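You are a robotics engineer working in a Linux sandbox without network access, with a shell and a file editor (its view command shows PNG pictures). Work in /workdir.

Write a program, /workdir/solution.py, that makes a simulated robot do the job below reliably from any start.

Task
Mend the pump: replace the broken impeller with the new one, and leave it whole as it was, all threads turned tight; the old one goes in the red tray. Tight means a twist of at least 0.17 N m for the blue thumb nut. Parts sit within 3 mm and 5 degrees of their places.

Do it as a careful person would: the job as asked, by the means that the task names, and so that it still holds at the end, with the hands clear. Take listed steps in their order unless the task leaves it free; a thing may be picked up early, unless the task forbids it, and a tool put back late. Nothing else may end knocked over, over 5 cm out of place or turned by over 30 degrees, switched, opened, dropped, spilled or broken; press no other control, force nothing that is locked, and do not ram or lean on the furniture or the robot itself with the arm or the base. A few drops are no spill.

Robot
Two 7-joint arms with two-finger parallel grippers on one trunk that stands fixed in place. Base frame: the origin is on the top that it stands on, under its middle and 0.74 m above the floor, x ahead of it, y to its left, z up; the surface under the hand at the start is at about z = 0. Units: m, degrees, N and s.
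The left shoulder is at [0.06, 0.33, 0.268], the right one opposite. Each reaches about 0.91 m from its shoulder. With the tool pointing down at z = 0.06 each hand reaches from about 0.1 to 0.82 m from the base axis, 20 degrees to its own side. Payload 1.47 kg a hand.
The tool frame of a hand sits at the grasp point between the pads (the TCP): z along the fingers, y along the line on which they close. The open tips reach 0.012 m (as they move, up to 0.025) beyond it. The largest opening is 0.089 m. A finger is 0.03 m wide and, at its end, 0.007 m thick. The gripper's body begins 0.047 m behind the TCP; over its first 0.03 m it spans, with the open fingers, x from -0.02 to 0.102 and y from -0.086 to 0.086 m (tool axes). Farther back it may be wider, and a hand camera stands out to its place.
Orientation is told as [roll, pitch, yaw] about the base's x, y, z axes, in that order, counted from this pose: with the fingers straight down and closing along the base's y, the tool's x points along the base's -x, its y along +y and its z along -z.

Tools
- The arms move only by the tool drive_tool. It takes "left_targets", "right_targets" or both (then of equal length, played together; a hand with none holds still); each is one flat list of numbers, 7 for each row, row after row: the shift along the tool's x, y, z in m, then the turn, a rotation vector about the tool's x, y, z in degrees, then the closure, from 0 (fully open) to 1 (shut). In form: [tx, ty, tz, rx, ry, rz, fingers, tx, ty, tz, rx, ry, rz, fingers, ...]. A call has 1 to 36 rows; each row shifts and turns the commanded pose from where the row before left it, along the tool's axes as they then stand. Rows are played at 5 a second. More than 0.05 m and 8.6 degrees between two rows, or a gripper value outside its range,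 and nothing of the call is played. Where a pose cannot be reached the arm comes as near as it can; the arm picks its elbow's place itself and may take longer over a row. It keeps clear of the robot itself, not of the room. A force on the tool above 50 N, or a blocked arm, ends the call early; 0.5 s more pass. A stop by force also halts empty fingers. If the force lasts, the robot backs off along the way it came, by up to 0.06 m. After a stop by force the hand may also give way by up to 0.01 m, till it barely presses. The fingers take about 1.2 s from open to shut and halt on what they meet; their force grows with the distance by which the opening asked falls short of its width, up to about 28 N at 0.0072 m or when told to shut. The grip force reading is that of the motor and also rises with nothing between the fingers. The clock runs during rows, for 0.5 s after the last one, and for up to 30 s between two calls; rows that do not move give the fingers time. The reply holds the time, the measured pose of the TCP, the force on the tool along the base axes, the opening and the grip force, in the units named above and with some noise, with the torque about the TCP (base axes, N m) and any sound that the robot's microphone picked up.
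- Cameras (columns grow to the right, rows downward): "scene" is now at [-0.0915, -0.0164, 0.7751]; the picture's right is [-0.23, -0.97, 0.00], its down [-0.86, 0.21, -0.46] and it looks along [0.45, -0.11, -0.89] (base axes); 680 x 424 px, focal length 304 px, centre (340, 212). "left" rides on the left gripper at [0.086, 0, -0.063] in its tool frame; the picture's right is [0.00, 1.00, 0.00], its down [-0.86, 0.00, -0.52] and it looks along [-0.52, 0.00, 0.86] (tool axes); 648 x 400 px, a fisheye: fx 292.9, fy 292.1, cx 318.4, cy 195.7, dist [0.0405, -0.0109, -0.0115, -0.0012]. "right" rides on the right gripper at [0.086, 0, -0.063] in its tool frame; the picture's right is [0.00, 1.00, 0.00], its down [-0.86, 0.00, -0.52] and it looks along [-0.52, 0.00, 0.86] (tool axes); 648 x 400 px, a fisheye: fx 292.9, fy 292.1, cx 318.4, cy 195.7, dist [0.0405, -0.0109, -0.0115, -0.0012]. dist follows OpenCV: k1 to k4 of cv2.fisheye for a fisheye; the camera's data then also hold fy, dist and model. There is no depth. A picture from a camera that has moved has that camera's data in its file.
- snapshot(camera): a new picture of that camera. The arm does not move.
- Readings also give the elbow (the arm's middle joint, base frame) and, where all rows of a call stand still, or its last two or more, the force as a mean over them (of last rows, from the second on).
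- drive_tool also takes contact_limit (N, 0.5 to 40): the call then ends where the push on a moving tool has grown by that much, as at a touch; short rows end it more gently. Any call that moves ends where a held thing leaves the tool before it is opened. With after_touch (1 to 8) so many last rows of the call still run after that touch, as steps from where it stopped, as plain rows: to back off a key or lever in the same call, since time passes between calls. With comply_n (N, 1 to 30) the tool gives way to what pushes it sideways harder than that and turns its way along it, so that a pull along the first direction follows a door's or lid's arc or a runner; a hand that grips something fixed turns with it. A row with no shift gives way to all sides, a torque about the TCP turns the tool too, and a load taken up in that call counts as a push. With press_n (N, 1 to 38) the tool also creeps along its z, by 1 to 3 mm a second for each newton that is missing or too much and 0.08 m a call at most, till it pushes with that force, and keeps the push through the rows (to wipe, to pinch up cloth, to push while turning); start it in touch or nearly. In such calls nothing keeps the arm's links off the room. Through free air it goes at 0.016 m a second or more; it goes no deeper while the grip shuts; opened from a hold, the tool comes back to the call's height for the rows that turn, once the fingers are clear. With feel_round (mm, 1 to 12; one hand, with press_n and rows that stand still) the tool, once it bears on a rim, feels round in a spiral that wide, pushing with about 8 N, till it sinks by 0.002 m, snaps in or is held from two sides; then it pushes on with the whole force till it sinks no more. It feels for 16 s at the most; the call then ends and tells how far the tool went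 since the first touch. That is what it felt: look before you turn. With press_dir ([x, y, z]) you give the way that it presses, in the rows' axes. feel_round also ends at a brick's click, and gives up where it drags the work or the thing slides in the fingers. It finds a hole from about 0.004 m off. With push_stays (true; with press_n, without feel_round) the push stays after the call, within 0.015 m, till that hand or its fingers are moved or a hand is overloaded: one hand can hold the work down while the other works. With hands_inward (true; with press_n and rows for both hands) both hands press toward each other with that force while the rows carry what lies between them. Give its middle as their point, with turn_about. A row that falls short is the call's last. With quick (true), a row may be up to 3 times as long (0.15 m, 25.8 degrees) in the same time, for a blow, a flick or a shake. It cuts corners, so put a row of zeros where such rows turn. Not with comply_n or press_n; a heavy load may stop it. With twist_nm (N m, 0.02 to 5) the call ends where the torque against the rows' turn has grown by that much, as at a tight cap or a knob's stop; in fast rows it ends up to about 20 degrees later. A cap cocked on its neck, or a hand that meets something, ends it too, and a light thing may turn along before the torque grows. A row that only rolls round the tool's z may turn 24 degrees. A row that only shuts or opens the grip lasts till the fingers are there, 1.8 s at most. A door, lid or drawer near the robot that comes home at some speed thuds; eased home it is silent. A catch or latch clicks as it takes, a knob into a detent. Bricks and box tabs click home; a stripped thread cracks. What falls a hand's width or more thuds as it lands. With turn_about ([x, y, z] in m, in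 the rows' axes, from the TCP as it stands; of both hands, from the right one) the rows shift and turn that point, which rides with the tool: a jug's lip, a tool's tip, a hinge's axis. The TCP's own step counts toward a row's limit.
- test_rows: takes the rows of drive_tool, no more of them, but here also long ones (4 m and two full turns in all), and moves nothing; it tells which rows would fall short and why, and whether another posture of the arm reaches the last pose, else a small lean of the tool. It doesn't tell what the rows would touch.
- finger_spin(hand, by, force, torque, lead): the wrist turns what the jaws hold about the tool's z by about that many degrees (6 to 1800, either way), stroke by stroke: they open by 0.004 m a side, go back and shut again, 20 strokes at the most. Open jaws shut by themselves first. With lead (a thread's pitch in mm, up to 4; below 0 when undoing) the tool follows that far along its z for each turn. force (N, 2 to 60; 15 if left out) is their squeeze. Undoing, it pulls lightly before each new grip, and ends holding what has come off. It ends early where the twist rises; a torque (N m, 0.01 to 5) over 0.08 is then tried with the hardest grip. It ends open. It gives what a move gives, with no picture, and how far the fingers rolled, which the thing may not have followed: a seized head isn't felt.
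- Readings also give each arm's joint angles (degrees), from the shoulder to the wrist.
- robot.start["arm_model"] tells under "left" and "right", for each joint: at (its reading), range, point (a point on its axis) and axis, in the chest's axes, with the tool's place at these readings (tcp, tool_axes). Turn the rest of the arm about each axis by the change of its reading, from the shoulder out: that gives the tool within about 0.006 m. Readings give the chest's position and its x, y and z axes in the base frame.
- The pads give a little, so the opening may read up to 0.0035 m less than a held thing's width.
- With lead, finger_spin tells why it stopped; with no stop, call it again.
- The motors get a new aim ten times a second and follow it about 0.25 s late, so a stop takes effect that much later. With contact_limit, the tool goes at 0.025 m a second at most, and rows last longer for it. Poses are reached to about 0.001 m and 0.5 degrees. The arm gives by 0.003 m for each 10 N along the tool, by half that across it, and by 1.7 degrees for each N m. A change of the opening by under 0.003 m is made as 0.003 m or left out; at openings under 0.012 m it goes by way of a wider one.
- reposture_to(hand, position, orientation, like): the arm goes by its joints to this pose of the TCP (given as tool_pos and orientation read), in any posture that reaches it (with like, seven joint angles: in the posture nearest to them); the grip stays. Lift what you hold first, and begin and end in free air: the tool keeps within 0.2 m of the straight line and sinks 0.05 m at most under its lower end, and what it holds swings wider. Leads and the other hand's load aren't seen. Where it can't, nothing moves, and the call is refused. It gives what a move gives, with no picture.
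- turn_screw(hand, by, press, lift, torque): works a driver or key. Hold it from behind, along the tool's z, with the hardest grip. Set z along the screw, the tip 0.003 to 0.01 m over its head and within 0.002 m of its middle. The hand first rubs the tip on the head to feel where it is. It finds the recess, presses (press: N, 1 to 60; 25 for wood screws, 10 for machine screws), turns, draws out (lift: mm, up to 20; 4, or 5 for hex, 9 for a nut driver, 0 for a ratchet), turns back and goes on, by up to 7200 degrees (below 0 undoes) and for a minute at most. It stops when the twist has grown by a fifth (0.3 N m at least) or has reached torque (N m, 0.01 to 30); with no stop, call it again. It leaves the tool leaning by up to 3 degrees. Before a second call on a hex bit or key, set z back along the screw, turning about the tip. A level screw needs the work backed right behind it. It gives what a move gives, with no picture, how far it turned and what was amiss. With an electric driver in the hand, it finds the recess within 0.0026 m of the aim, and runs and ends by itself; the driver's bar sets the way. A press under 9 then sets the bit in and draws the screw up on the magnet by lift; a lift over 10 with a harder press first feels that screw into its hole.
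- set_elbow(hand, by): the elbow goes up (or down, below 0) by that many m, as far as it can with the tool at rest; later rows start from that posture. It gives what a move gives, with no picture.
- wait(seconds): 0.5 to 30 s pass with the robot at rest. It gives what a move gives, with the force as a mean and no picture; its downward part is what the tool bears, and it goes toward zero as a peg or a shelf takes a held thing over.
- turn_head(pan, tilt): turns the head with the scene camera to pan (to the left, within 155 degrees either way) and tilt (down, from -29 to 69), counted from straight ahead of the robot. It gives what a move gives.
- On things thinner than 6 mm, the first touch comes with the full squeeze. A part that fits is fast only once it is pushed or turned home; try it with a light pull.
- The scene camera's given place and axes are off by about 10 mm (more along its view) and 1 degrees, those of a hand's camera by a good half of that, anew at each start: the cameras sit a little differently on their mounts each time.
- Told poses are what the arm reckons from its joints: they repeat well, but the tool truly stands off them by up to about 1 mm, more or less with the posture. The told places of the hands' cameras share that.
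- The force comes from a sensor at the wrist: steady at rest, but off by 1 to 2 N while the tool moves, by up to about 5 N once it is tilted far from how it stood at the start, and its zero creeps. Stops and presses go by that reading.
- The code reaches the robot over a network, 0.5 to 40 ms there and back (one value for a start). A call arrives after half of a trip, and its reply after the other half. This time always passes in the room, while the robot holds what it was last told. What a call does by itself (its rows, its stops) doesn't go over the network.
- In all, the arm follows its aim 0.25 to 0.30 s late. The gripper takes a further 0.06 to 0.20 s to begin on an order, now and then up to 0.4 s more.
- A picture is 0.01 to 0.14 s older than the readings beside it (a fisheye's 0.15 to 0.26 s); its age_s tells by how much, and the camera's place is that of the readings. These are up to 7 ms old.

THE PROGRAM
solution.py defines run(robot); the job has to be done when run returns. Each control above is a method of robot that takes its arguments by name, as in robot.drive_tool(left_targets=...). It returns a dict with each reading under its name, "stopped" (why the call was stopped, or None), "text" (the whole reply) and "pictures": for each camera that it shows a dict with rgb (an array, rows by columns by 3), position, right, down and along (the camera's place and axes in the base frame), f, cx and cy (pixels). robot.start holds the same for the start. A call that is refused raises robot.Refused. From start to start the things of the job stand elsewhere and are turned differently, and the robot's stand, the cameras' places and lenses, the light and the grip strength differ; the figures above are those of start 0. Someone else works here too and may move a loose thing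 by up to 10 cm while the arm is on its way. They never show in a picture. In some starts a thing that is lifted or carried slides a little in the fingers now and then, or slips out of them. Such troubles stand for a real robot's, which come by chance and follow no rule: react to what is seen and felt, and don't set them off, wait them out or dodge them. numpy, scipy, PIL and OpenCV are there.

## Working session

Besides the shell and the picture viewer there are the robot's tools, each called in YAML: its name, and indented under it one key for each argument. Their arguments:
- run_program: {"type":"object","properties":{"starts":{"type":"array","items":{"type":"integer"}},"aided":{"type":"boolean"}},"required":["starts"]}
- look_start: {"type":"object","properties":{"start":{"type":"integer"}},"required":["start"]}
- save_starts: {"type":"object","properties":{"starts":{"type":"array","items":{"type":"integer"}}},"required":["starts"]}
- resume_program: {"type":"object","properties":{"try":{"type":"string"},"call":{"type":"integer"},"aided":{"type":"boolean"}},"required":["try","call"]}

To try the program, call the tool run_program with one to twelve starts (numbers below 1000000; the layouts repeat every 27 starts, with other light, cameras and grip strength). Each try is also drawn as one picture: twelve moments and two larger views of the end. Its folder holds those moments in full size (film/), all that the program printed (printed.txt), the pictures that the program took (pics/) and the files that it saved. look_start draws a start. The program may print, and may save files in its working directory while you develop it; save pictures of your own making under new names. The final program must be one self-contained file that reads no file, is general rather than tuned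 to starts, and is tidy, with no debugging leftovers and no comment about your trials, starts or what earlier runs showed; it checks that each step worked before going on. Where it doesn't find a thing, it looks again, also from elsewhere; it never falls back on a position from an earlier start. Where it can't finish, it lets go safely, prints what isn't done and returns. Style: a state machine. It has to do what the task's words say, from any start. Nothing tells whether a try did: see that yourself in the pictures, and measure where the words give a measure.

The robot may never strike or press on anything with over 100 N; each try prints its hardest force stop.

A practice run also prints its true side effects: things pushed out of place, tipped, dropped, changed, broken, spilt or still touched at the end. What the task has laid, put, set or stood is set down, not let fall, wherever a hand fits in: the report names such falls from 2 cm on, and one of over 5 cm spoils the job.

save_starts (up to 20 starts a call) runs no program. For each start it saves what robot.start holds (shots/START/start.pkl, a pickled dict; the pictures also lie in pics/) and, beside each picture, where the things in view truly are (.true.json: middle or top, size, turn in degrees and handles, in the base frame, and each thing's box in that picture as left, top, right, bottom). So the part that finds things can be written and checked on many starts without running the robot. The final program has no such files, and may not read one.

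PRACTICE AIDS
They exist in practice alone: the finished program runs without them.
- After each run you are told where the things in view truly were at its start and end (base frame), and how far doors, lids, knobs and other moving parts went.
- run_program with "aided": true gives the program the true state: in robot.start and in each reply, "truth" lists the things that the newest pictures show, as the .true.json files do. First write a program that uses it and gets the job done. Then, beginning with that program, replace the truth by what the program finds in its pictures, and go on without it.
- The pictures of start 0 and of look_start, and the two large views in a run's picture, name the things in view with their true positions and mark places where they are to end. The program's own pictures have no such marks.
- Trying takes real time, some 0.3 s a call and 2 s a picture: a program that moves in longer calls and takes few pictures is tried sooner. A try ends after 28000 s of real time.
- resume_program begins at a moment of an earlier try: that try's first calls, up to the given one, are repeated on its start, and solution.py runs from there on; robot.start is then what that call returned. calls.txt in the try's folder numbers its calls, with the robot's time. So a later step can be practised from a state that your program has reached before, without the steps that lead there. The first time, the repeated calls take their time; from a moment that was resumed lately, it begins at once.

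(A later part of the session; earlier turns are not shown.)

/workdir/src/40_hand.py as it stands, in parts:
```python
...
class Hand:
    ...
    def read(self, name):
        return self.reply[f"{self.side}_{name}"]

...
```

View /workdir/tmp/a.png

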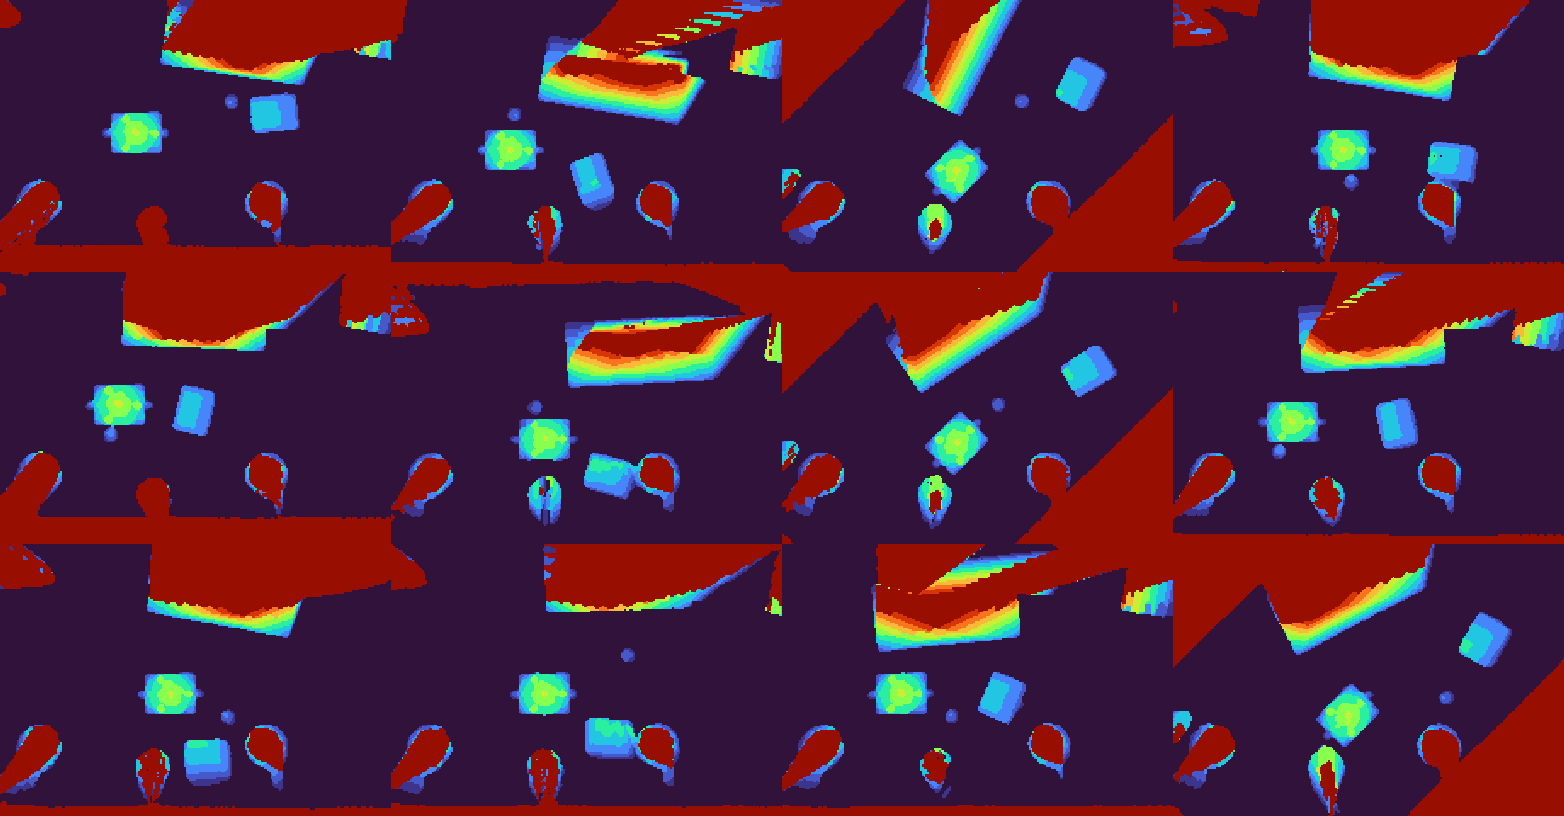

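```bash
cd /workdir && wc -l src/*.py && cat src/10_geometry.py src/20_shapes.py
```

```text
  166 src/10_geometry.py
   50 src/20_shapes.py
  197 src/30_vision.py
  105 src/35_scene.py
   99 src/40_hand.py
  617 total
import itertools
import math

import cv2
import numpy as np
from scipy import ndimage
from scipy.spatial.transform import Rotation

# ---------------------------------------------------------------- geometry

UP = np.array([0.0, 0.0, 1.0])
FINGERS_DOWN = np.diag([1.0, -1.0, -1.0])


def wrap(angle, period=360.0):
    return (angle + period / 2) % period - period / 2


def unit(angle):
    return np.array([math.cos(math.radians(angle)), math.sin(math.radians(angle)), 0.0])


def bearing(vector):
    return math.degrees(math.atan2(vector[1], vector[0]))


def rotation(vector):
    return Rotation.from_rotvec(np.array(vector, float), degrees=True).as_matrix()


def rotation_vector(matrix):
    return Rotation.from_matrix(matrix[:3, :3]).as_rotvec(degrees=True)


def frame(origin=(0, 0, 0), axes=None):
    pose = np.eye(4)
    pose[:3, 3] = origin
    if axes is not None:
        pose[:3, :3] = axes
    return pose


def spin(angle):
    return frame(axes=rotation([0, 0, angle]))


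def inverse(pose):
    return np.linalg.inv(pose)


def put(pose, points):
    return np.asarray(points, float) @ pose[:3, :3].T + pose[:3, 3]


def raised(pose, by):
    return frame(by * UP) @ pose


def at_height(pose, z):
    return raised(pose, z - pose[2, 3])


def apart(first, second):
    """Distance between two poses as seen from above."""
    return float(np.linalg.norm(first[:2, 3] - second[:2, 3]))


def tilt(pose):
    return math.degrees(math.acos(np.clip(pose[2, 2], -1, 1)))


def tool_pose(point, heading, lean=(0, 0, 0)):
    """Fingers down and the camera toward `heading`, then leant by a rotation vector."""
    return frame(point, rotation(lean) @ rotation([0, 0, heading]) @ FINGERS_DOWN)


def lean_of(tool):
    axis = np.cross(-UP, tool[:3, 2])
    return axis / max(np.linalg.norm(axis), 1e-9) * (180 - tilt(tool))


def heading_of(tool):
    return bearing(rotation(-lean_of(tool)) @ tool[:3, 0])


class Solid:
    """A box, or a tube about its own z."""

    def __init__(self, pose, half, is_round=False, bore=0.0):
        self.pose, self.half = pose, np.array(half, float)
        self.is_round, self.bore = is_round, bore

    def local(self, points):
        return (points - self.pose[:3, 3]) @ self.pose[:3, :3]

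    def depth(self, eye, rays):
        """How far along each ray from the eye the solid is met; infinite where it is missed."""
        start, rays = self.local(eye), rays @ self.pose[:3, :3] + 1e-12
        half = np.maximum(self.half - 0.0003, 1e-5)
        ends = np.stack([(-half - start) / rays, (half - start) / rays])
        enter, leave = ends.min(axis=0).max(axis=1), ends.max(axis=0).min(axis=1)
        if self.is_round:
            a, b = np.sum(rays[:, :2] ** 2, axis=1), rays[:, :2] @ start[:2]
            root = np.sqrt(np.maximum(b * b - a * (start[:2] @ start[:2] - half[0] ** 2), 0))
            enter, leave = np.maximum(enter, (-b - root) / a), np.minimum(leave, (-b + root) / a)
        return np.where(np.maximum(enter, 0) < leave, enter, np.inf)

    def surface(self, step):
        """Points all over the outside."""
        spans = [np.linspace(-1, 1, math.ceil(2 * half / step) + 1) for half in self.half]
        points = np.stack(np.meshgrid(*spans), axis=-1).reshape(-1, 3)
        points = points[np.abs(points).max(axis=1) == 1]
        if self.is_round:
            points[:, :2] /= np.maximum(np.linalg.norm(points[:, :2], axis=1, keepdims=True), 1)
        return put(self.pose, points * self.half)

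    def edges(self, eye, step):
        """Points on the rims and outlines, with the direction of the edge at each."""
        points, tangents = [], []

        def line(middle, axis):
            count = max(1, round(2 * self.half[axis] / step))
            along = np.eye(3)[axis]
            points.append(middle + np.outer((2 * np.arange(count) + 1) / count - 1, along * self.half[axis]))
            tangents.append(np.tile(along, (count, 1)))

        if self.is_round:
            for radius in filter(None, (self.half[0], self.bore)):
                angles = np.linspace(0, 2 * np.pi, max(12, round(2 * np.pi * radius / step)), endpoint=False)
                ring = np.stack([np.cos(angles), np.sin(angles), 0 * angles], axis=1)
                for end in (-1, 1):
                    points.append(ring * radius + end * self.half[2] * UP)
                    tangents.append(np.cross(UP, ring))
            seen_from = self.local(eye)
            reach = np.hypot(*seen_from[:2])
            if reach > self.half[0]:
                aside = math.degrees(math.acos(self.half[0] / reach))
                for side in (-1, 1):
                    line(self.half[0] * unit(bearing(seen_from) + side * aside), 2)
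        else:
            for axis in range(3):
                for signs in ((-1, -1), (-1, 1), (1, -1), (1, 1)):
                    line(self.half * np.insert(signs, axis, 0), axis)
        return put(self.pose, np.vstack(points)), np.vstack(tangents) @ self.pose[:3, :3].T


def box(x, y, z, pose=np.eye(4)):
    spans = np.array([x, y, z], float)
    return Solid(pose @ frame(spans.mean(axis=1)), np.ptp(spans, axis=1) / 2)


def tube(radius, z, bore=0.0, pose=np.eye(4)):
    return Solid(pose @ frame(np.mean(z) * UP), (radius, radius, np.ptp(z) / 2), True, bore)


def placed(solids, pose):
    return [Solid(pose @ solid.pose, solid.half, solid.is_round, solid.bore) for solid in solids]


def nearest(solids, eye, rays):
    return np.min([np.full(len(rays), np.inf)] + [solid.depth(eye, rays) for solid in solids], axis=0)


def surface(solids, step=0.005):
    return np.vstack([solid.surface(step) for solid in solids])


# ---------------------------------------------------------------- the shapes of things
# Every part has its origin in the middle of its underside. The pump's is on its axis, in
# the top of the plate, with x toward the stud that lies opposite the outlet.

PLATE_HEIGHT = 0.074
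BOSS_TOP, STUD_TOP, SHAFT_TOP = 0.0314, 0.0436, 0.020
PITCH = 0.001
TRAY_FLOOR = 0.004

STUDS = [spin(angle) @ frame((0.053, 0, 0)) for angle in (0, 125, -125)]
PLATE = [tube(0.0658, (-0.003, 0))]
SEAL = [tube(0.0272, (0, 0.0035), bore=0.0241)]
PINS = [tube(0.003, (0, STUD_TOP), pose=stud) for stud in STUDS] + [tube(0.003, (0, SHAFT_TOP))]
STAND = [box((-0.075, 0.075), (-0.06, 0.06), (-0.074, -0.062)), box((-0.1, 0.1), (-0.012, 0.012), (-0.074, -0.068)),
         box((-0.04, 0.04), (-0.04, 0.04), (-0.062, -0.003))]

OUTLET = frame((0, 0, 0.0151), rotation([0, -90, 0]))
HOUSING = [tube(0.0325, (0, 0.0315)), tube(0.0168, (0.0315, 0.0584), bore=0.0132),
           tube(0.0106, (0.026, 0.066), 0.0078, OUTLET), tube(0.0118, (0.06, 0.063), pose=OUTLET),
           *(tube(0.008, (0, BOSS_TOP), 0.00345, stud) for stud in STUDS),
           *(box((-0.024, -0.006), (-0.0023, 0.0023), (0, 0.0291), stud) for stud in STUDS)]
KNOB = [tube(0.01215, (0.0053, 0.0142)), tube(0.0032, (0.0149, 0.015))]
COLLAR = [tube(0.007, (0, 0.0045), bore=0.003)]
ROTOR = [tube(0.0211, (0.001, 0.003)), tube(0.0081, (0.003, 0.023), bore=0.0032)]
VANES = [box((0.007, 0.0211), (-0.0012, 0.0012), (0.003, 0.0148), spin(angle)) for angle in (0, 90, 180, 270)]
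TRAY = [box((-0.063, 0.063), (-0.048, 0.048), (0, TRAY_FLOOR)),
        *(box((-0.06, 0.06), (side * 0.046, side * 0.05), (0, 0.025)) for side in (-1, 1)),
        *(box((side * 0.061, side * 0.065), (-0.045, 0.045), (0, 0.025)) for side in (-1, 1))]


def finger_reach(gap):
    """How far the finger tips stand out beyond the TCP."""
    return float(np.interp(gap, (0, 0.018, 0.036, 0.053, 0.071, 0.089),
                           (0.0248, 0.0259, 0.0254, 0.0229, 0.0192, 0.0128)))


def fingers(gap):
    """The fingers and their links, in the tool's frame."""
    tip, solids = finger_reach(gap), [box((-0.025, 0.025), (-0.06, 0.06), (-0.08, -0.045))]
    for side in (-1, 1):
        pad = side * gap / 2
        solids += [box((-0.015, 0.015), (pad, pad + side * 0.008), (tip - 0.045, tip)),
                   box((-0.015, 0.015), (pad + side * 0.004, pad + side * 0.014), (tip - 0.06, tip - 0.02)),
                   box((-0.018, 0.018), (pad + side * 0.005, pad + side * 0.045), (-0.06, tip - 0.042))]
    return solids


WRIST = [box((0.02, 0.105), (-0.022, 0.022), (-0.10, -0.052)), tube(0.047, (-0.17, -0.08)), tube(0.075, (-0.28, -0.17))]
```

```bash
cd /workdir && cat src/30_vision.py src/35_scene.py
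```

```text
# ---------------------------------------------------------------- pictures

def chroma(rgb):
    """Greenness and warmth, which hardly change with the brightness."""
    red, green, blue = np.moveaxis(np.log(rgb + 6), -1, 0)
    return np.stack([green - (red + blue) / 2, (red - blue) / 2], axis=-1)


class Camera:
    """What all pictures of the hand camera share: its lens, its mounting and the table's colour."""

    def __init__(self, picture, tool):
        axes = np.array([picture[key] for key in ("right", "down", "along")]).T
        self.mount = inverse(tool) @ frame(picture["position"], Rotation.from_matrix(axes).as_matrix())
        self.focal = np.array([picture["f"], picture["fy"]])
        self.centre = np.array([picture["cx"], picture["cy"]])
        self.lens = [*picture["dist"][::-1], 1.0]
        self.table = np.zeros(2)

    def learn_table(self, views):
        """Colours are told apart by how they differ from the table's, which cancels the light's cast."""
        points = np.mgrid[0.05:0.4:0.01, -0.45:0.2:0.01, 0:1].reshape(3, -1).T
        tones = np.vstack([view.sample(view.chroma, points[view.sees(points)]) for view in views])
        self.table = np.median(tones[tones[:, 0] > np.percentile(tones[:, 0], 30)], axis=0)


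class View:
    """A picture of the hand camera and the pose of the tool that it was taken from."""

    def __init__(self, camera, picture, tool, gap):
        self.camera, self.tool, self.fingers = camera, tool, placed(fingers(gap), tool)
        self.rgb = cv2.GaussianBlur(np.asarray(picture["rgb"], np.float32), (0, 0), 0.7)
        self.chroma = chroma(cv2.GaussianBlur(self.rgb, (0, 0), 0.9))
        self.masks = {}

    @property
    def pose(self):
        return self.tool @ self.camera.mount

    @property
    def eye(self):
        return self.pose[:3, 3]

    def project(self, points):
        q = put(inverse(self.pose), points)
        aside = np.linalg.norm(q[..., :2], axis=-1, keepdims=True) + 1e-12
        angle = np.minimum(np.arctan2(aside, q[..., 2:]), 1.4)
        bent = angle * np.polyval(self.camera.lens, angle ** 2)
        return self.camera.centre + self.camera.focal * q[..., :2] / aside * bent

    def rays(self, pixels):
        flat = (np.asarray(pixels, float) - self.camera.centre) / self.camera.focal
        angle = bent = np.linalg.norm(flat, axis=-1, keepdims=True) + 1e-12
        for _ in range(5):
            angle = bent / np.polyval(self.camera.lens, angle ** 2)
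        return np.concatenate([flat / bent * np.sin(angle), np.cos(angle)], axis=-1) @ self.pose[:3, :3].T

    def on_level(self, pixels, z):
        rays = self.rays(pixels)
        return self.eye + rays * (z - self.eye[2]) / np.minimum(rays[..., 2:], -0.05)

    def pixel_size(self, point):
        return float(np.linalg.norm(point - self.eye) / self.camera.focal[0])

    def inside(self, pixels):
        in_frame = np.all((pixels > 3) & (pixels < np.array(self.rgb.shape[1::-1]) - 4), axis=-1)
        return in_frame & (np.linalg.norm((pixels - self.camera.centre) / self.camera.focal, axis=-1) < 1.06)

    def sees(self, points, screens=()):
        hidden = nearest([*screens, *self.fingers], self.eye, points - self.eye) < 1
        return self.inside(self.project(points)) & ~hidden

    def sample(self, image, points):
        pixels = self.project(points)
        columns, rows = (np.round(pixels) * self.inside(pixels)[..., None]).astype(int).T
        return image[rows, columns]

    def mask(self, colour):
        if not self.masks:
            green, warm = np.moveaxis(self.chroma - self.camera.table, -1, 0)
            light = self.rgb.mean(axis=2)
            table = (green > -0.045) & (green < 0.07) & (np.abs(warm) < 0.07) & (light > 45)
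            usual = np.median(light[table]) if table.any() else 120
            tests = {"table": table, "blue": (warm < -0.12) & (green < -0.05), "red": (green < -0.27) & (warm > 0.12),
                     "brown": (green > -0.22) & (warm > 0.15),
                     "pale": (green < -0.055) & (green > -0.2) & (np.abs(warm) < 0.11) & (light > 0.4 * usual)}
            lit = self.inside(np.indices(light.shape[::-1]).T)
            for name, test in tests.items():
                self.masks[name] = cv2.morphologyEx((test & lit).astype(np.uint8), cv2.MORPH_OPEN, np.ones((3, 3))) > 0
        return self.masks[colour]

    def blobs(self, colour, screens=()):
        """The patches of a colour, as arrays of pixels; what lies on the screens is left out."""
        mask = self.mask(colour).copy()
        if screens and len(rows):
            known = np.isfinite(nearest(screens, self.eye, self.rays(np.stack([columns, rows], axis=1))))
            mask[rows[known], columns[known]] = False
            mask = ndimage.binary_opening(mask, np.ones((4, 4)))
        labels, _ = ndimage.label(mask)
        patches = [np.argwhere(labels[window] == label)[:, ::-1] + (window[1].start, window[0].start)
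                   for label, window in enumerate(ndimage.find_objects(labels), 1)]
        return [patch for patch in patches if len(patch) >= 20]

    def overlap(self, solids, colour, trim=(), screens=()):
        """How well the solids' outline and the patch of their colour cover each other (0 to 1)."""
        outline = self.project(surface(solids, 0.02))
        low, high = outline.min(axis=0), outline.max(axis=0)
        spans = np.linspace(low - 0.2 * (high - low), high + 0.2 * (high - low), 32).T
        pixels = np.stack(np.meshgrid(*spans), axis=-1).reshape(-1, 2)
        pixels = pixels[self.inside(pixels)]
        own, trimmed, other = (nearest(group, self.eye, self.rays(pixels))
                               for group in (solids, trim, [*screens, *self.fingers]))
        open_to_view = np.isinf(other) | (own < other)
        expected = (own < trimmed) & open_to_view
        coloured = self.mask(colour)[tuple(np.round(pixels).astype(int).T[::-1])] & open_to_view
        return np.sum(expected & coloured) / max(np.sum(expected | coloured), 120)

    def slopes(self, points):
        """Pixels moved per metre along each axis."""
        return (self.project(points[:, None] + 1e-5 * np.eye(3)) - self.project(points)[:, None]) / 1e-5

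    def match_edges(self, solids, screens, span):
        """Looks across each visible edge of the solids for one in the picture, up to `span` pixels away.

        Gives the points on the edges, how a move of each shows across its edge, the offsets
        found in pixels, and how clear each edge is (0 to 1).
        """
        step = 3 * self.pixel_size(solids[0].pose[:3, 3])
        points, tangents = map(np.vstack, zip(*(solid.edges(self.eye, step) for solid in solids)))
        seen = self.sees(points, [*solids, *screens])
        points, tangents = points[seen], tangents[seen]
        if len(points) == 0:
            return points, points, np.zeros(0), np.zeros(0)
        slopes = self.slopes(points)
        along = np.einsum("nk,nki->ni", tangents, slopes)
        along /= np.linalg.norm(along, axis=1, keepdims=True) + 1e-9
        across = along[:, ::-1] * (1, -1)
        offsets = np.arange(-span - 1, span + 1.1, 0.5)
        grid = self.project(points)[:, None] + offsets[:, None] * across[:, None]
        profile = sum(cv2.remap(self.rgb, (grid + side * along[:, None]).astype(np.float32), None, cv2.INTER_CUBIC)
                      for side in (-1.2, 0, 1.2)) / 3
        rise = np.linalg.norm(profile[:, 2:] - profile[:, :-2], axis=2)
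        before, middle, after, offsets = rise[:, :-2], rise[:, 1:-1], rise[:, 2:], offsets[2:-2]
        merit = np.sqrt(middle) * (middle >= before) * (middle > after) * np.exp(-(offsets / span) ** 2)
        best = np.arange(len(points)), merit.argmax(axis=1)
        bend = np.minimum(before[best] - 2 * middle[best] + after[best], -1e-6)
        found = offsets[best[1]] + 0.25 * np.clip((before[best] - after[best]) / bend, -1, 1)
        clear = (merit[best] > 0) * np.clip((middle[best] - 2) / 6, 0, 1)
        return points, np.einsum("nki,ni->nk", slopes, across), found, clear

    def match_knobs(self, solids, screens, span):
        """The same for the middles of knobs and of the blue patches nearest to them."""
        points = np.array([solid.pose[:3, 3] for solid in solids])
        middles = np.array([patch.mean(axis=0) for patch in self.blobs("blue")] + [(-999, -999)])
        offsets = middles - self.project(points)[:, None]
        offsets = offsets[np.arange(len(points)), np.linalg.norm(offsets, axis=2).argmin(axis=1)]
        clear = self.sees(points, screens) * (np.linalg.norm(offsets, axis=1) < span) * span ** 2 / 8
        return points.repeat(2, 0), self.slopes(points).swapaxes(1, 2).reshape(-1, 3), offsets.ravel(), clear.repeat(2)


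def twist(values):
    return frame(values[:3], rotation(values[3:]))


def twist_slopes(about, points, slopes):
    """Pixels per metre of shift and per degree of turn in the frame `about`."""
    slopes = slopes @ about[:3, :3]
    return np.hstack([slopes, np.radians(np.cross(put(inverse(about), points), slopes))])


def fit(shape, pose, views, leeway, about=None, screens=(), spans=(6, 4, 3, 2, 2),
        mount_leeway=(0,) * 6, match=View.match_edges):
    """Moves a shape until it lies on what the pictures show.

    `leeway` is how far it may be expected to shift and turn in the frame `about` (its own by
    default); with `mount_leeway` the camera's mounting is corrected along with it.
    Gives the pose and the share of the shape's edges that were found.
    """
    about = pose if about is None else about
    scale, camera = np.array([*leeway, *mount_leeway], float), views[0].camera
    moved, hits = np.zeros(12), []
    for span in spans:
        normal, pull, hits = np.eye(12), -moved, []
        for view in views:
            points, slopes, offsets, clear = match(view, placed(shape, pose), screens, span)
            rows = np.hstack([twist_slopes(about, points, slopes), -twist_slopes(view.pose, points, slopes)]) * scale
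            weights = clear / (1 + (offsets / (0.3 * span)) ** 2) / (0.5 * span) ** 2
            normal, pull = normal + rows.T @ (rows * weights[:, None]), pull + rows.T @ (weights * offsets)
            hits.extend(clear * (np.abs(offsets) < 1))
        step = np.linalg.solve(normal, pull)
        moved += step
        pose = about @ twist((step * scale)[:6]) @ inverse(about) @ pose
        camera.mount = camera.mount @ twist((step * scale)[6:])
    return pose, sum(hits) / max(len(hits), 20)


# ---------------------------------------------------------------- the things on the table

CELL, CORNER, CELLS = 0.005, np.array([-0.15, -0.7]), (160, 230)
GRID = CORNER + CELL * (np.moveaxis(np.indices(CELLS), 0, -1) + 0.5)
TALLEST = 0.29


def cells(points):
    return tuple(np.clip((np.asarray(points)[..., :2] - CORNER) // CELL, 0, np.array(CELLS) - 1).astype(int).T)


def widened(heights, margin):
    size = 2 * round(margin / CELL) + 1
    return cv2.dilate(heights, cv2.getStructuringElement(cv2.MORPH_ELLIPSE, (size, size)))


def tops(solids):
    """A map of how high the solids stand."""
    heights, points = np.zeros(CELLS), surface(solids, 0.004)
    np.maximum.at(heights, cells(points), points[:, 2])
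    return heights


def carve(views):
    """A map of how high anything can stand: wherever the table was seen, nothing is in the line of sight."""
    heights = np.full(CELLS, TALLEST)
    for view in views:
        bare = ndimage.binary_erosion(view.mask("table"))
        for z in (0, 0.015, 0.03, 0.05, 0.08, 0.11, 0.14, 0.17, 0.2, 0.23, 0.26):
            doubtful = heights > z
            points = np.insert(GRID[doubtful], 2, z, axis=1)
            if z < view.eye[2] - 0.05:
                heights[doubtful] = np.where(view.sample(bare, points), z, heights[doubtful])
    return np.minimum(heights, ndimage.median_filter(heights, 3))


class Relief:
    """A height map that tells what room the hand has."""

    MARGINS = (0, 0.005, 0.01, 0.015, 0.02, 0.03)

    def __init__(self, heights):
        self.layers = {margin: widened(heights, margin) for margin in self.MARGINS}

    def rise_needed(self, points, margin):
        return float(np.max(self.layers[margin][cells(points)] - points[:, 2]))

    def room(self, points):
        """The widest sideways margin that the points keep; below zero where they touch."""
        return max([margin for margin in self.MARGINS if self.rise_needed(points, margin) < 0], default=-1)


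class Part:
    """A loose thing: what it looks like, how it is held, and where it was last seen."""

    def __init__(self, name, shape, colour, width, tips, *, trim=(), period=0, tumbles=()):
        self.name, self.shape, self.trim, self.colour = name, shape, list(trim), colour
        self.width, self.tips = width, tips  # across the grip; height of the finger tips above its underside
        self.period = period  # degrees after which it looks the same again; 0 for a round part
        self.tumbles = tumbles  # tilts other than upright at which it can come to rest
        self.points = surface(shape + self.trim)
        self.height, self.radius = self.points[:, 2].max(), np.linalg.norm(self.points[:, :2], axis=1).max()
        self.middle = frame(self.height / 2 * UP)
        self.pose, self.place = None, "astray"

    @property
    def solids(self):
        return [] if self.pose is None else placed(self.shape + self.trim, self.pose)

    def resting(self, point, yaw, tipped, level):
        """Its pose where it lies on a level surface, with its middle over the point."""
        pose = frame(point) @ spin(yaw) @ frame(axes=rotation([0, tipped, 0])) @ inverse(self.middle)
        return raised(pose, level - put(pose, self.points)[:, 2].min()) if tipped else at_height(pose, level)

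    def likeness(self, pose, view, screens):
        return view.overlap(placed(self.shape, pose), self.colour, placed(self.trim, pose), screens)

    def refine(self, pose, views, leeway, screens, about=None, spans=(6, 4, 3, 2, 2)):
        """Fits it to the pictures; gives the pose and how well edges and colour bear that out."""
        about = frame((pose @ self.middle)[:3, 3]) if about is None else about
        pose, support = fit(self.shape + self.trim, pose, views, leeway, about, screens, spans)
        return pose, math.sqrt(support * self.likeness(pose, views[-1], screens))


def find_pump(views):
    """Three blue knobs, at the height of the nuts and as far apart as the studs."""
    studs = np.array([stud[:3, 3] for stud in STUDS])
    best, best_score = None, 0.5
    for view in views:
        knobs = [view.on_level(patch.mean(axis=0), PLATE_HEIGHT + BOSS_TOP + 0.01) for patch in view.blobs("blue")]
        for first, second in itertools.permutations(knobs, 2):
            for stud in studs[1:]:
                if abs(np.linalg.norm(second - first) - np.linalg.norm(stud - studs[0])) < 0.012:
                    turn = spin(bearing(second - first) - bearing(stud - studs[0]))
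                    pose = at_height(frame(first - put(turn, studs[0])) @ turn, PLATE_HEIGHT)
                    misses = [min(np.linalg.norm((knob - point)[:2]) for knob in knobs) for point in put(pose, studs)]
                    points = put(pose, studs + (BOSS_TOP + 0.01) * UP)
                    echoes = [other.sample(ndimage.binary_dilation(other.mask("blue"), iterations=8), points).mean()
                              for other in views if other is not view] if sum(misses) < 0.015 else [-9]
                    score = sum(echoes) - sum(misses) * 20
                    if score > best_score:
                        best, best_score = pose, score
    return best
```

```bash
cd /workdir && cat src/40_hand.py body.py tmp/dev.py tmp/t4.py
```

```text
# ---------------------------------------------------------------- the arm

SHOULDER = np.array([0.06, -0.33, 0.0])
POSTURE = [60, -10, 0, 135, 0, 55, 0]
WIDEST = 0.089


class Trouble(Exception):
    """A step has not worked out."""


def wrist_angle(tool):
    """The last joint's angle: zero where the camera points away from the shoulder."""
    return wrap(bearing(tool[:3, 3] - SHOULDER) - heading_of(tool))


def leg(start, end, step=0.045, turn=8.0, roll=None):
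    """Poses along a straight line, rolling the way that keeps the wrist within its range."""
    if roll is None:
        swing = wrap(bearing(end[:3, 3] - SHOULDER) - bearing(start[:3, 3] - SHOULDER))
        roll = swing + wrist_angle(start) - wrist_angle(end)
    shift, lean = end[:3, 3] - start[:3, 3], lean_of(end) - lean_of(start)
    count = math.ceil(max(np.linalg.norm(shift) / step, (abs(roll) + np.linalg.norm(lean)) / turn, 1))
    return [tool_pose(start[:3, 3] + share * shift, heading_of(start) + share * roll, lean_of(start) + share * lean)
            for share in np.arange(1, count + 1) / count]


class Hand:
    """One arm, with the pose and the opening that it was last told."""

    def __init__(self, robot, side):
        self.robot, self.side, self.reply = robot, side, robot.start
        self.aim, self.opening = self.pose, WIDEST

    def read(self, name):
        return self.reply[f"{self.side}_{name}"]

    @property
    def pose(self):
        axes = Rotation.from_euler("xyz", self.read("orientation"), degrees=True).as_matrix()
        return tool_pose(self.read("tool_pos"), 180, rotation_vector(axes))

    @property
    def gap(self):
        return self.read("finger_gap")

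    def rows(self, poses, openings):
        numbers = []
        for before, pose, opening in zip([self.aim] + poses, poses, openings):
            step = inverse(before) @ pose
            numbers += [*step[:3, 3], *rotation_vector(step), np.clip(1 - opening / WIDEST, 0, 1)]
        return {f"{self.side}_targets": [round(float(number), 7) for number in numbers]}

    def play(self, poses, opening=None, **options):
        """Drives through the poses; returns why it stopped early, if it did."""
        openings = np.broadcast_to(self.opening if opening is None else opening, len(poses))
        for first in range(0, len(poses), 36):
            batch = slice(first, first + 36)
            self.reply = self.robot.drive_tool(**self.rows(poses[batch], openings[batch]), **options)
            self.aim, self.opening = poses[batch][-1], float(openings[batch][-1])
            stopped = self.reply["stopped"]
            miss = inverse(self.aim) @ self.pose
            short = np.linalg.norm(miss[:3, 3]) > 0.008 or np.linalg.norm(rotation_vector(miss)) > 4
            if stopped or short or "press_n" in options:
                self.aim = self.pose
            if stopped:
                return stopped
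            if short and "press_n" not in options:
                raise Trouble("the arm falls short of its aim")
        return None

    def path(self, goals, **pace):
        poses = [self.aim]
        for goal in goals:
            poses += leg(poses[-1], goal, **pace)
        return poses[1:]

    def move(self, *goals, opening=None):
        stopped = self.play(self.path(goals), opening)
        if stopped:
            raise Trouble(stopped)

    def reaches(self, *goals):
        poses = self.path(goals, step=0.15, turn=45)
        text = self.robot.test_rows(**self.rows(poses, [self.opening] * len(poses)))["text"]
        return "every row is in reach" in text

    def call(self, name, **arguments):
        """One of the robot's own controls that moves this hand."""
        self.reply = getattr(self.robot, name)(hand=self.side, **arguments)
        self.aim = self.pose
        return self.reply["stopped"] or ""

    def reposture(self, goal):
        angles = Rotation.from_matrix(goal[:3, :3] @ tool_pose((0, 0, 0), 180)[:3, :3].T).as_euler("xyz", degrees=True)
        self.call("reposture_to", position=goal[:3, 3].tolist(), orientation=angles.tolist(),
                  like=POSTURE[:6] + [wrist_angle(goal)])

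import pickle
def run(robot):
    left, hand = Hand(robot, 'left'), Hand(robot, 'right')
    log = []
    def look(tag):
        hand.reply = robot.wait(seconds=0.5)
        r = robot.snapshot(camera='right')
        log.append(dict(tag=tag, pic=r['pictures']['right'], tool=hand.pose, gap=hand.gap, truth=r.get('truth'), j=hand.read('joint angles')))
    def show(tag):
        print(tag, hand.reply['time'], np.round(hand.read('joint angles')).astype(int).tolist(), round(wrist_angle(hand.pose)))
    up = at_height(left.aim, max(left.aim[2, 3], 0.38))
    goal = tool_pose((0.26, 0.30, 0.50), 180)
    try:
        print(left.play(leg(left.aim, up, roll=0) + leg(up, goal, roll=0)))
    except Trouble as e: print(e, left.reply['text'][:300])
    print('left', left.read('tool_pos'), left.read('joint angles'))
    up = at_height(hand.aim, max(hand.aim[2, 3], 0.38))
    hand.play(leg(hand.aim, up, roll=0) + leg(up, tool_pose((0.36, -0.33, 0.40), 180), roll=0))
    hand.reposture(tool_pose((0.36, -0.38, 0.38), 0))
    for x, y, h in [(0.36, -0.38, 0), (0.36, -0.14, 0), (0.30, 0.06, 40)]:
        hand.move(tool_pose((x, y, 0.36), h))
        look('survey')
    th = {}
    for e in log:
        t = e['truth']; t = t['things'] if isinstance(t, dict) else t
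        for o in t:
            if 'centre' in o: th[o['name']] = o
    hs = th['pump housing']; yaw = hs['yaw']
    c = np.array(hs['centre']) + 0.003 * unit(yaw); c[2] = 0
    rad = bearing(c - SHOULDER)
    hand.move(tool_pose(c + 0.34 * UP, rad))
    bad = []
    for k, (w, side, z) in enumerate([(-120, 0.04, 0.2), (-60, -0.05, 0.17), (0, 0.05, 0.2), (0, -0.05, 0.17), (60, 0.05, 0.17), (120, -0.04, 0.2), (120, 0.04, 0.17)]):
        g = tool_pose(c + side * unit(rad - w + 90) + z * UP, rad - w)
        if hand.reaches(g):
            hand.move(g); look('calib')
        else:
            bad.append(w)
    show('calib')
    p = hand.pose
    hand.call('set_elbow', by=0.3); show('elbow'); print((hand.pose - p)[:3, 3], hand.reply['text'][:0])
    look('calib2')
    print('bad', bad)
    hand.move(tool_pose(c + 0.3 * UP, rad))
    t = np.array(th['red tray']['centre']); t[2] = 0
    rad = bearing(t - SHOULDER)
    hand.move(tool_pose(t + 0.3 * UP, rad))
    hand.call('set_elbow', by=0.3); show('elbow')
    print([w for w in range(-150, 151, 30) if hand.reaches(tool_pose(t + 0.2 * UP, rad - w), tool_pose(t + 0.045 * UP, rad - w))])
    pickle.dump(log, open('log.pkl', 'wb'))
import sys, pickle, json, glob, numpy as np, cv2
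def load(*mods):
    g = {}
    for m in mods:
        exec(compile(open(f'/workdir/src/{m}.py').read(), m, 'exec'), g)
    return g
def overlay(view, solids, screens=(), span=2, crop=None, scale=3, g=None):
    im = np.clip(view.rgb[..., ::-1], 0, 255).astype(np.uint8)
    P, sl, off, clear = view.match_edges(solids, screens, span)
    uv = view.project(P) if len(P) else np.zeros((0, 2))
    if crop is None:
        lo = np.maximum(uv.min(0) - 15, 0).astype(int); hi = (uv.max(0) + 15).astype(int); crop = (*lo, *hi)
    im = cv2.resize(im[crop[1]:crop[3], crop[0]:crop[2]], None, fx=scale, fy=scale, interpolation=cv2.INTER_CUBIC)
    for p, o, c in zip(uv, off, clear):
        q = (p - crop[:2] + 0.5) * scale - 0.5
        col = (0, 255, 0) if c > 0.3 and abs(o) < 0.5 else (0, 255, 255) if c > 0.3 and abs(o) < 1 else (0, 0, 255) if c > 0.3 else (255, 0, 255)
        cv2.circle(im, tuple(int(v * 16) for v in q), 16, col, -1, cv2.LINE_AA, 4)
    return im
def sheet(ims, cols, out):
    h = max(i.shape[0] for i in ims); w = max(i.shape[1] for i in ims)
    rows = (len(ims) + cols - 1) // cols
    g = np.zeros((rows * h, cols * w, 3), np.uint8)
    for k, i in enumerate(ims): g[k // cols * h:k // cols * h + i.shape[0], k % cols * w:k % cols * w + i.shape[1]] = i
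    cv2.imwrite(out, g)
def picture(path):
    d = json.load(open(path[:-4] + '.json')); d['rgb'] = cv2.imread(path)[..., ::-1].copy(); return d
def things(e):
    t = e['truth']; return t['things'] if isinstance(t, dict) else t
from dev import *
import time
globals().update(load('10_geometry', '20_shapes', '30_vision', '35_scene'))
np.set_printoptions(precision=2, suppress=True, linewidth=200)
KN = [s for st in STUDS for s in placed(KNOB, raised(st, BOSS_TOP))]
ims = []
for f in ['016_start%d' % s for s in (0, 4, 7, 21, 17)] + ['015_start%d' % s for s in (2, 3, 6, 10, 15, 16, 19, 29)]:
    log = pickle.load(open(f'/workdir/runs/{f}/log.pkl', 'rb'))
    if f < '016': log = log[:3] + log[6:]
    cam = Camera(log[0]['pic'], log[0]['tool'])
    views = [View(cam, e['pic'], e['tool'], e['gap']) for e in log]
    t0 = time.time(); cam.learn_table(views[:3]); T0 = find_pump(views[:3]); t1 = time.time()
    lee = (0.02, 0.02, 0, 0, 0, 8); ml = (0.006,) * 3 + (0.8,) * 3
    T1, _ = fit(KN[::2], T0, views, lee, screens=(), spans=(45, 30, 15, 8), mount_leeway=ml, match=View.match_knobs)
    T, sup = fit(PLATE + HOUSING + KN, T1, views, lee, spans=(6, 4, 3, 2, 2), mount_leeway=ml); t2 = time.time()
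    H = carve(views); t3 = time.time()
    print(f, cam.table.round(3), T0[:2, 3] * 1000, round(bearing(T0[:, 0]), 1), T1[:2, 3] * 1000, round(bearing(T1[:, 0]), 1), T[:2, 3] * 1000, round(bearing(T[:, 0]), 2), 'sup %.2f' % sup, '%.1f %.1f %.1f' % (t1 - t0, t2 - t1, t3 - t2))
    ims.append(cv2.resize(cv2.applyColorMap((H[::-1, ::-1] / 0.3 * 255).astype(np.uint8), cv2.COLORMAP_TURBO), None, fx=1.7, fy=1.7, interpolation=cv2.INTER_NEAREST))
sheet(ims[:12], 4, 'a.png')
```

View /workdir/start0/pics/000_scene.png

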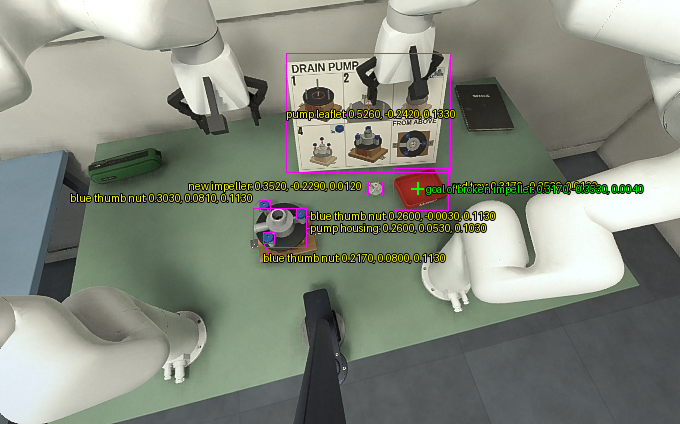

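```bash
cd /workdir && cat tmp/list.py; ls runs shots | head -80; python3 - <<'E'
import json,glob
for f in sorted(glob.glob('shots/0/pics/*.true.json'))[:1]:
    print(open(f).read()[:3500])
E
```

```text
import json,pickle,sys
def things(s):
    out=[]
    for c in ['scene','left','right']:
        for t in json.load(open(f'shots/{s}/pics/000_{c}.true.json'))['things']:
            key=(t['name'],tuple(t.get('centre',t.get('top'))))
            if key not in [o[0] for o in out]: out.append((key,t))
    return [o[1] for o in out]
if __name__=='__main__':
  for s in range(30):
    d=pickle.load(open(f'shots/{s}/start.pkl','rb'))
    print(s,'L',d['left_tool_pos'],'R',d['right_tool_pos'],d['chest position'],d['head pan, tilt'])
    print('   ',' | '.join(f"{t['name'].split()[-1][:4] if 'imp' not in t['name'] else t['name'][:3]} {t.get('centre')} {t['yaw']:.0f}" + (f" {t['size']}" if 'hous' in t['name'] else '') for t in things(s) if 'centre' in t))
runs:
003_start0
004_start0
005_start0
006_start0
007_start0
008_start0
009_start0
010_start0
011_start0
011_start12
011_start13
011_start14
011_start15
011_start22
011_start24
011_start26
011_start27
011_start34
011_start7
011_start9
012_start0
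012_start1
012_start24
012_start26
013_start0
013_start1
013_start24
013_start26
013_start27
013_start28
014_start0
015_start0
015_start10
015_start15
015_start16
015_start19
015_start2
015_start21
015_start29
015_start3
015_start4
015_start6
015_start7
016_start0
016_start10
016_start15
016_start17
016_start2
016_start21
016_start4
016_start7

shots:
0
1
10
11
12
13
14
15
16
17
18
19
2
20
21
22
23
24
25
26
27
28
29
3
30
31
{"time_s": 0.0, "things": [{"name": "new impeller", "centre": [0.352, -0.229, 0.012], "size": [0.042, 0.042, 0.023], "yaw": -42.0, "tilt": 0, "foot_top_z": [0.0, 0.023], "box": [91, 78, 122, 112]}, {"name": "pump housing", "centre": [0.26, 0.053, 0.103], "size": [0.127, 0.103, 0.058], "yaw": -90.0, "tilt": 0, "foot_top_z": [0.074, 0.132], "box": [218, -43, 350, 35]}, {"name": "blue thumb nut", "centre": [0.26, -0.003, 0.113], "size": [0.025, 0.025, 0.016], "yaw": -90.0, "tilt": 0, "foot_top_z": [0.105, 0.12], "box": [196, -17, 231, 15]}, {"name": "blue thumb nut", "centre": [0.303, 0.081, 0.113], "size": [0.025, 0.025, 0.016], "yaw": -90.0, "tilt": 0, "foot_top_z": [0.105, 0.12], "box": [293, 26, 322, 54]}, {"name": "blue thumb nut", "centre": [0.217, 0.08, 0.113], "size": [0.025, 0.025, 0.016], "yaw": -90.0, "tilt": 0, "foot_top_z": [0.105, 0.12], "box": [292, -68, 323, -40]}, {"name": "broken impeller", "centre": [0.26, 0.05, 0.086], "size": [0.042, 0.042, 0.023], "yaw": -90.0, "tilt": 0, "foot_top_z": [0.074, 0.097], "box": [259, -19, 286, 6]}, {"name": "red tray inside", "top": [0.317, -0.353, 0.004], "size": [0.12, 0.09], "yaw": -84.0}, {"name": "pump leaflet", "centre": [0.526, -0.242, 0.133], "size": [0.42, 0.193, 0.265], "yaw": -98.0, "tilt": 0, "foot_top_z": [0.0, 0.265], "box": [-14, 113, 252, 390]}, {"name": "red tray", "centre": [0.317, -0.353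, 0.013], "size": [0.13, 0.1, 0.025], "yaw": -84.0, "tilt": 0, "foot_top_z": [0.0, 0.025], "box": [13, 37, 97, 131]}]}
```

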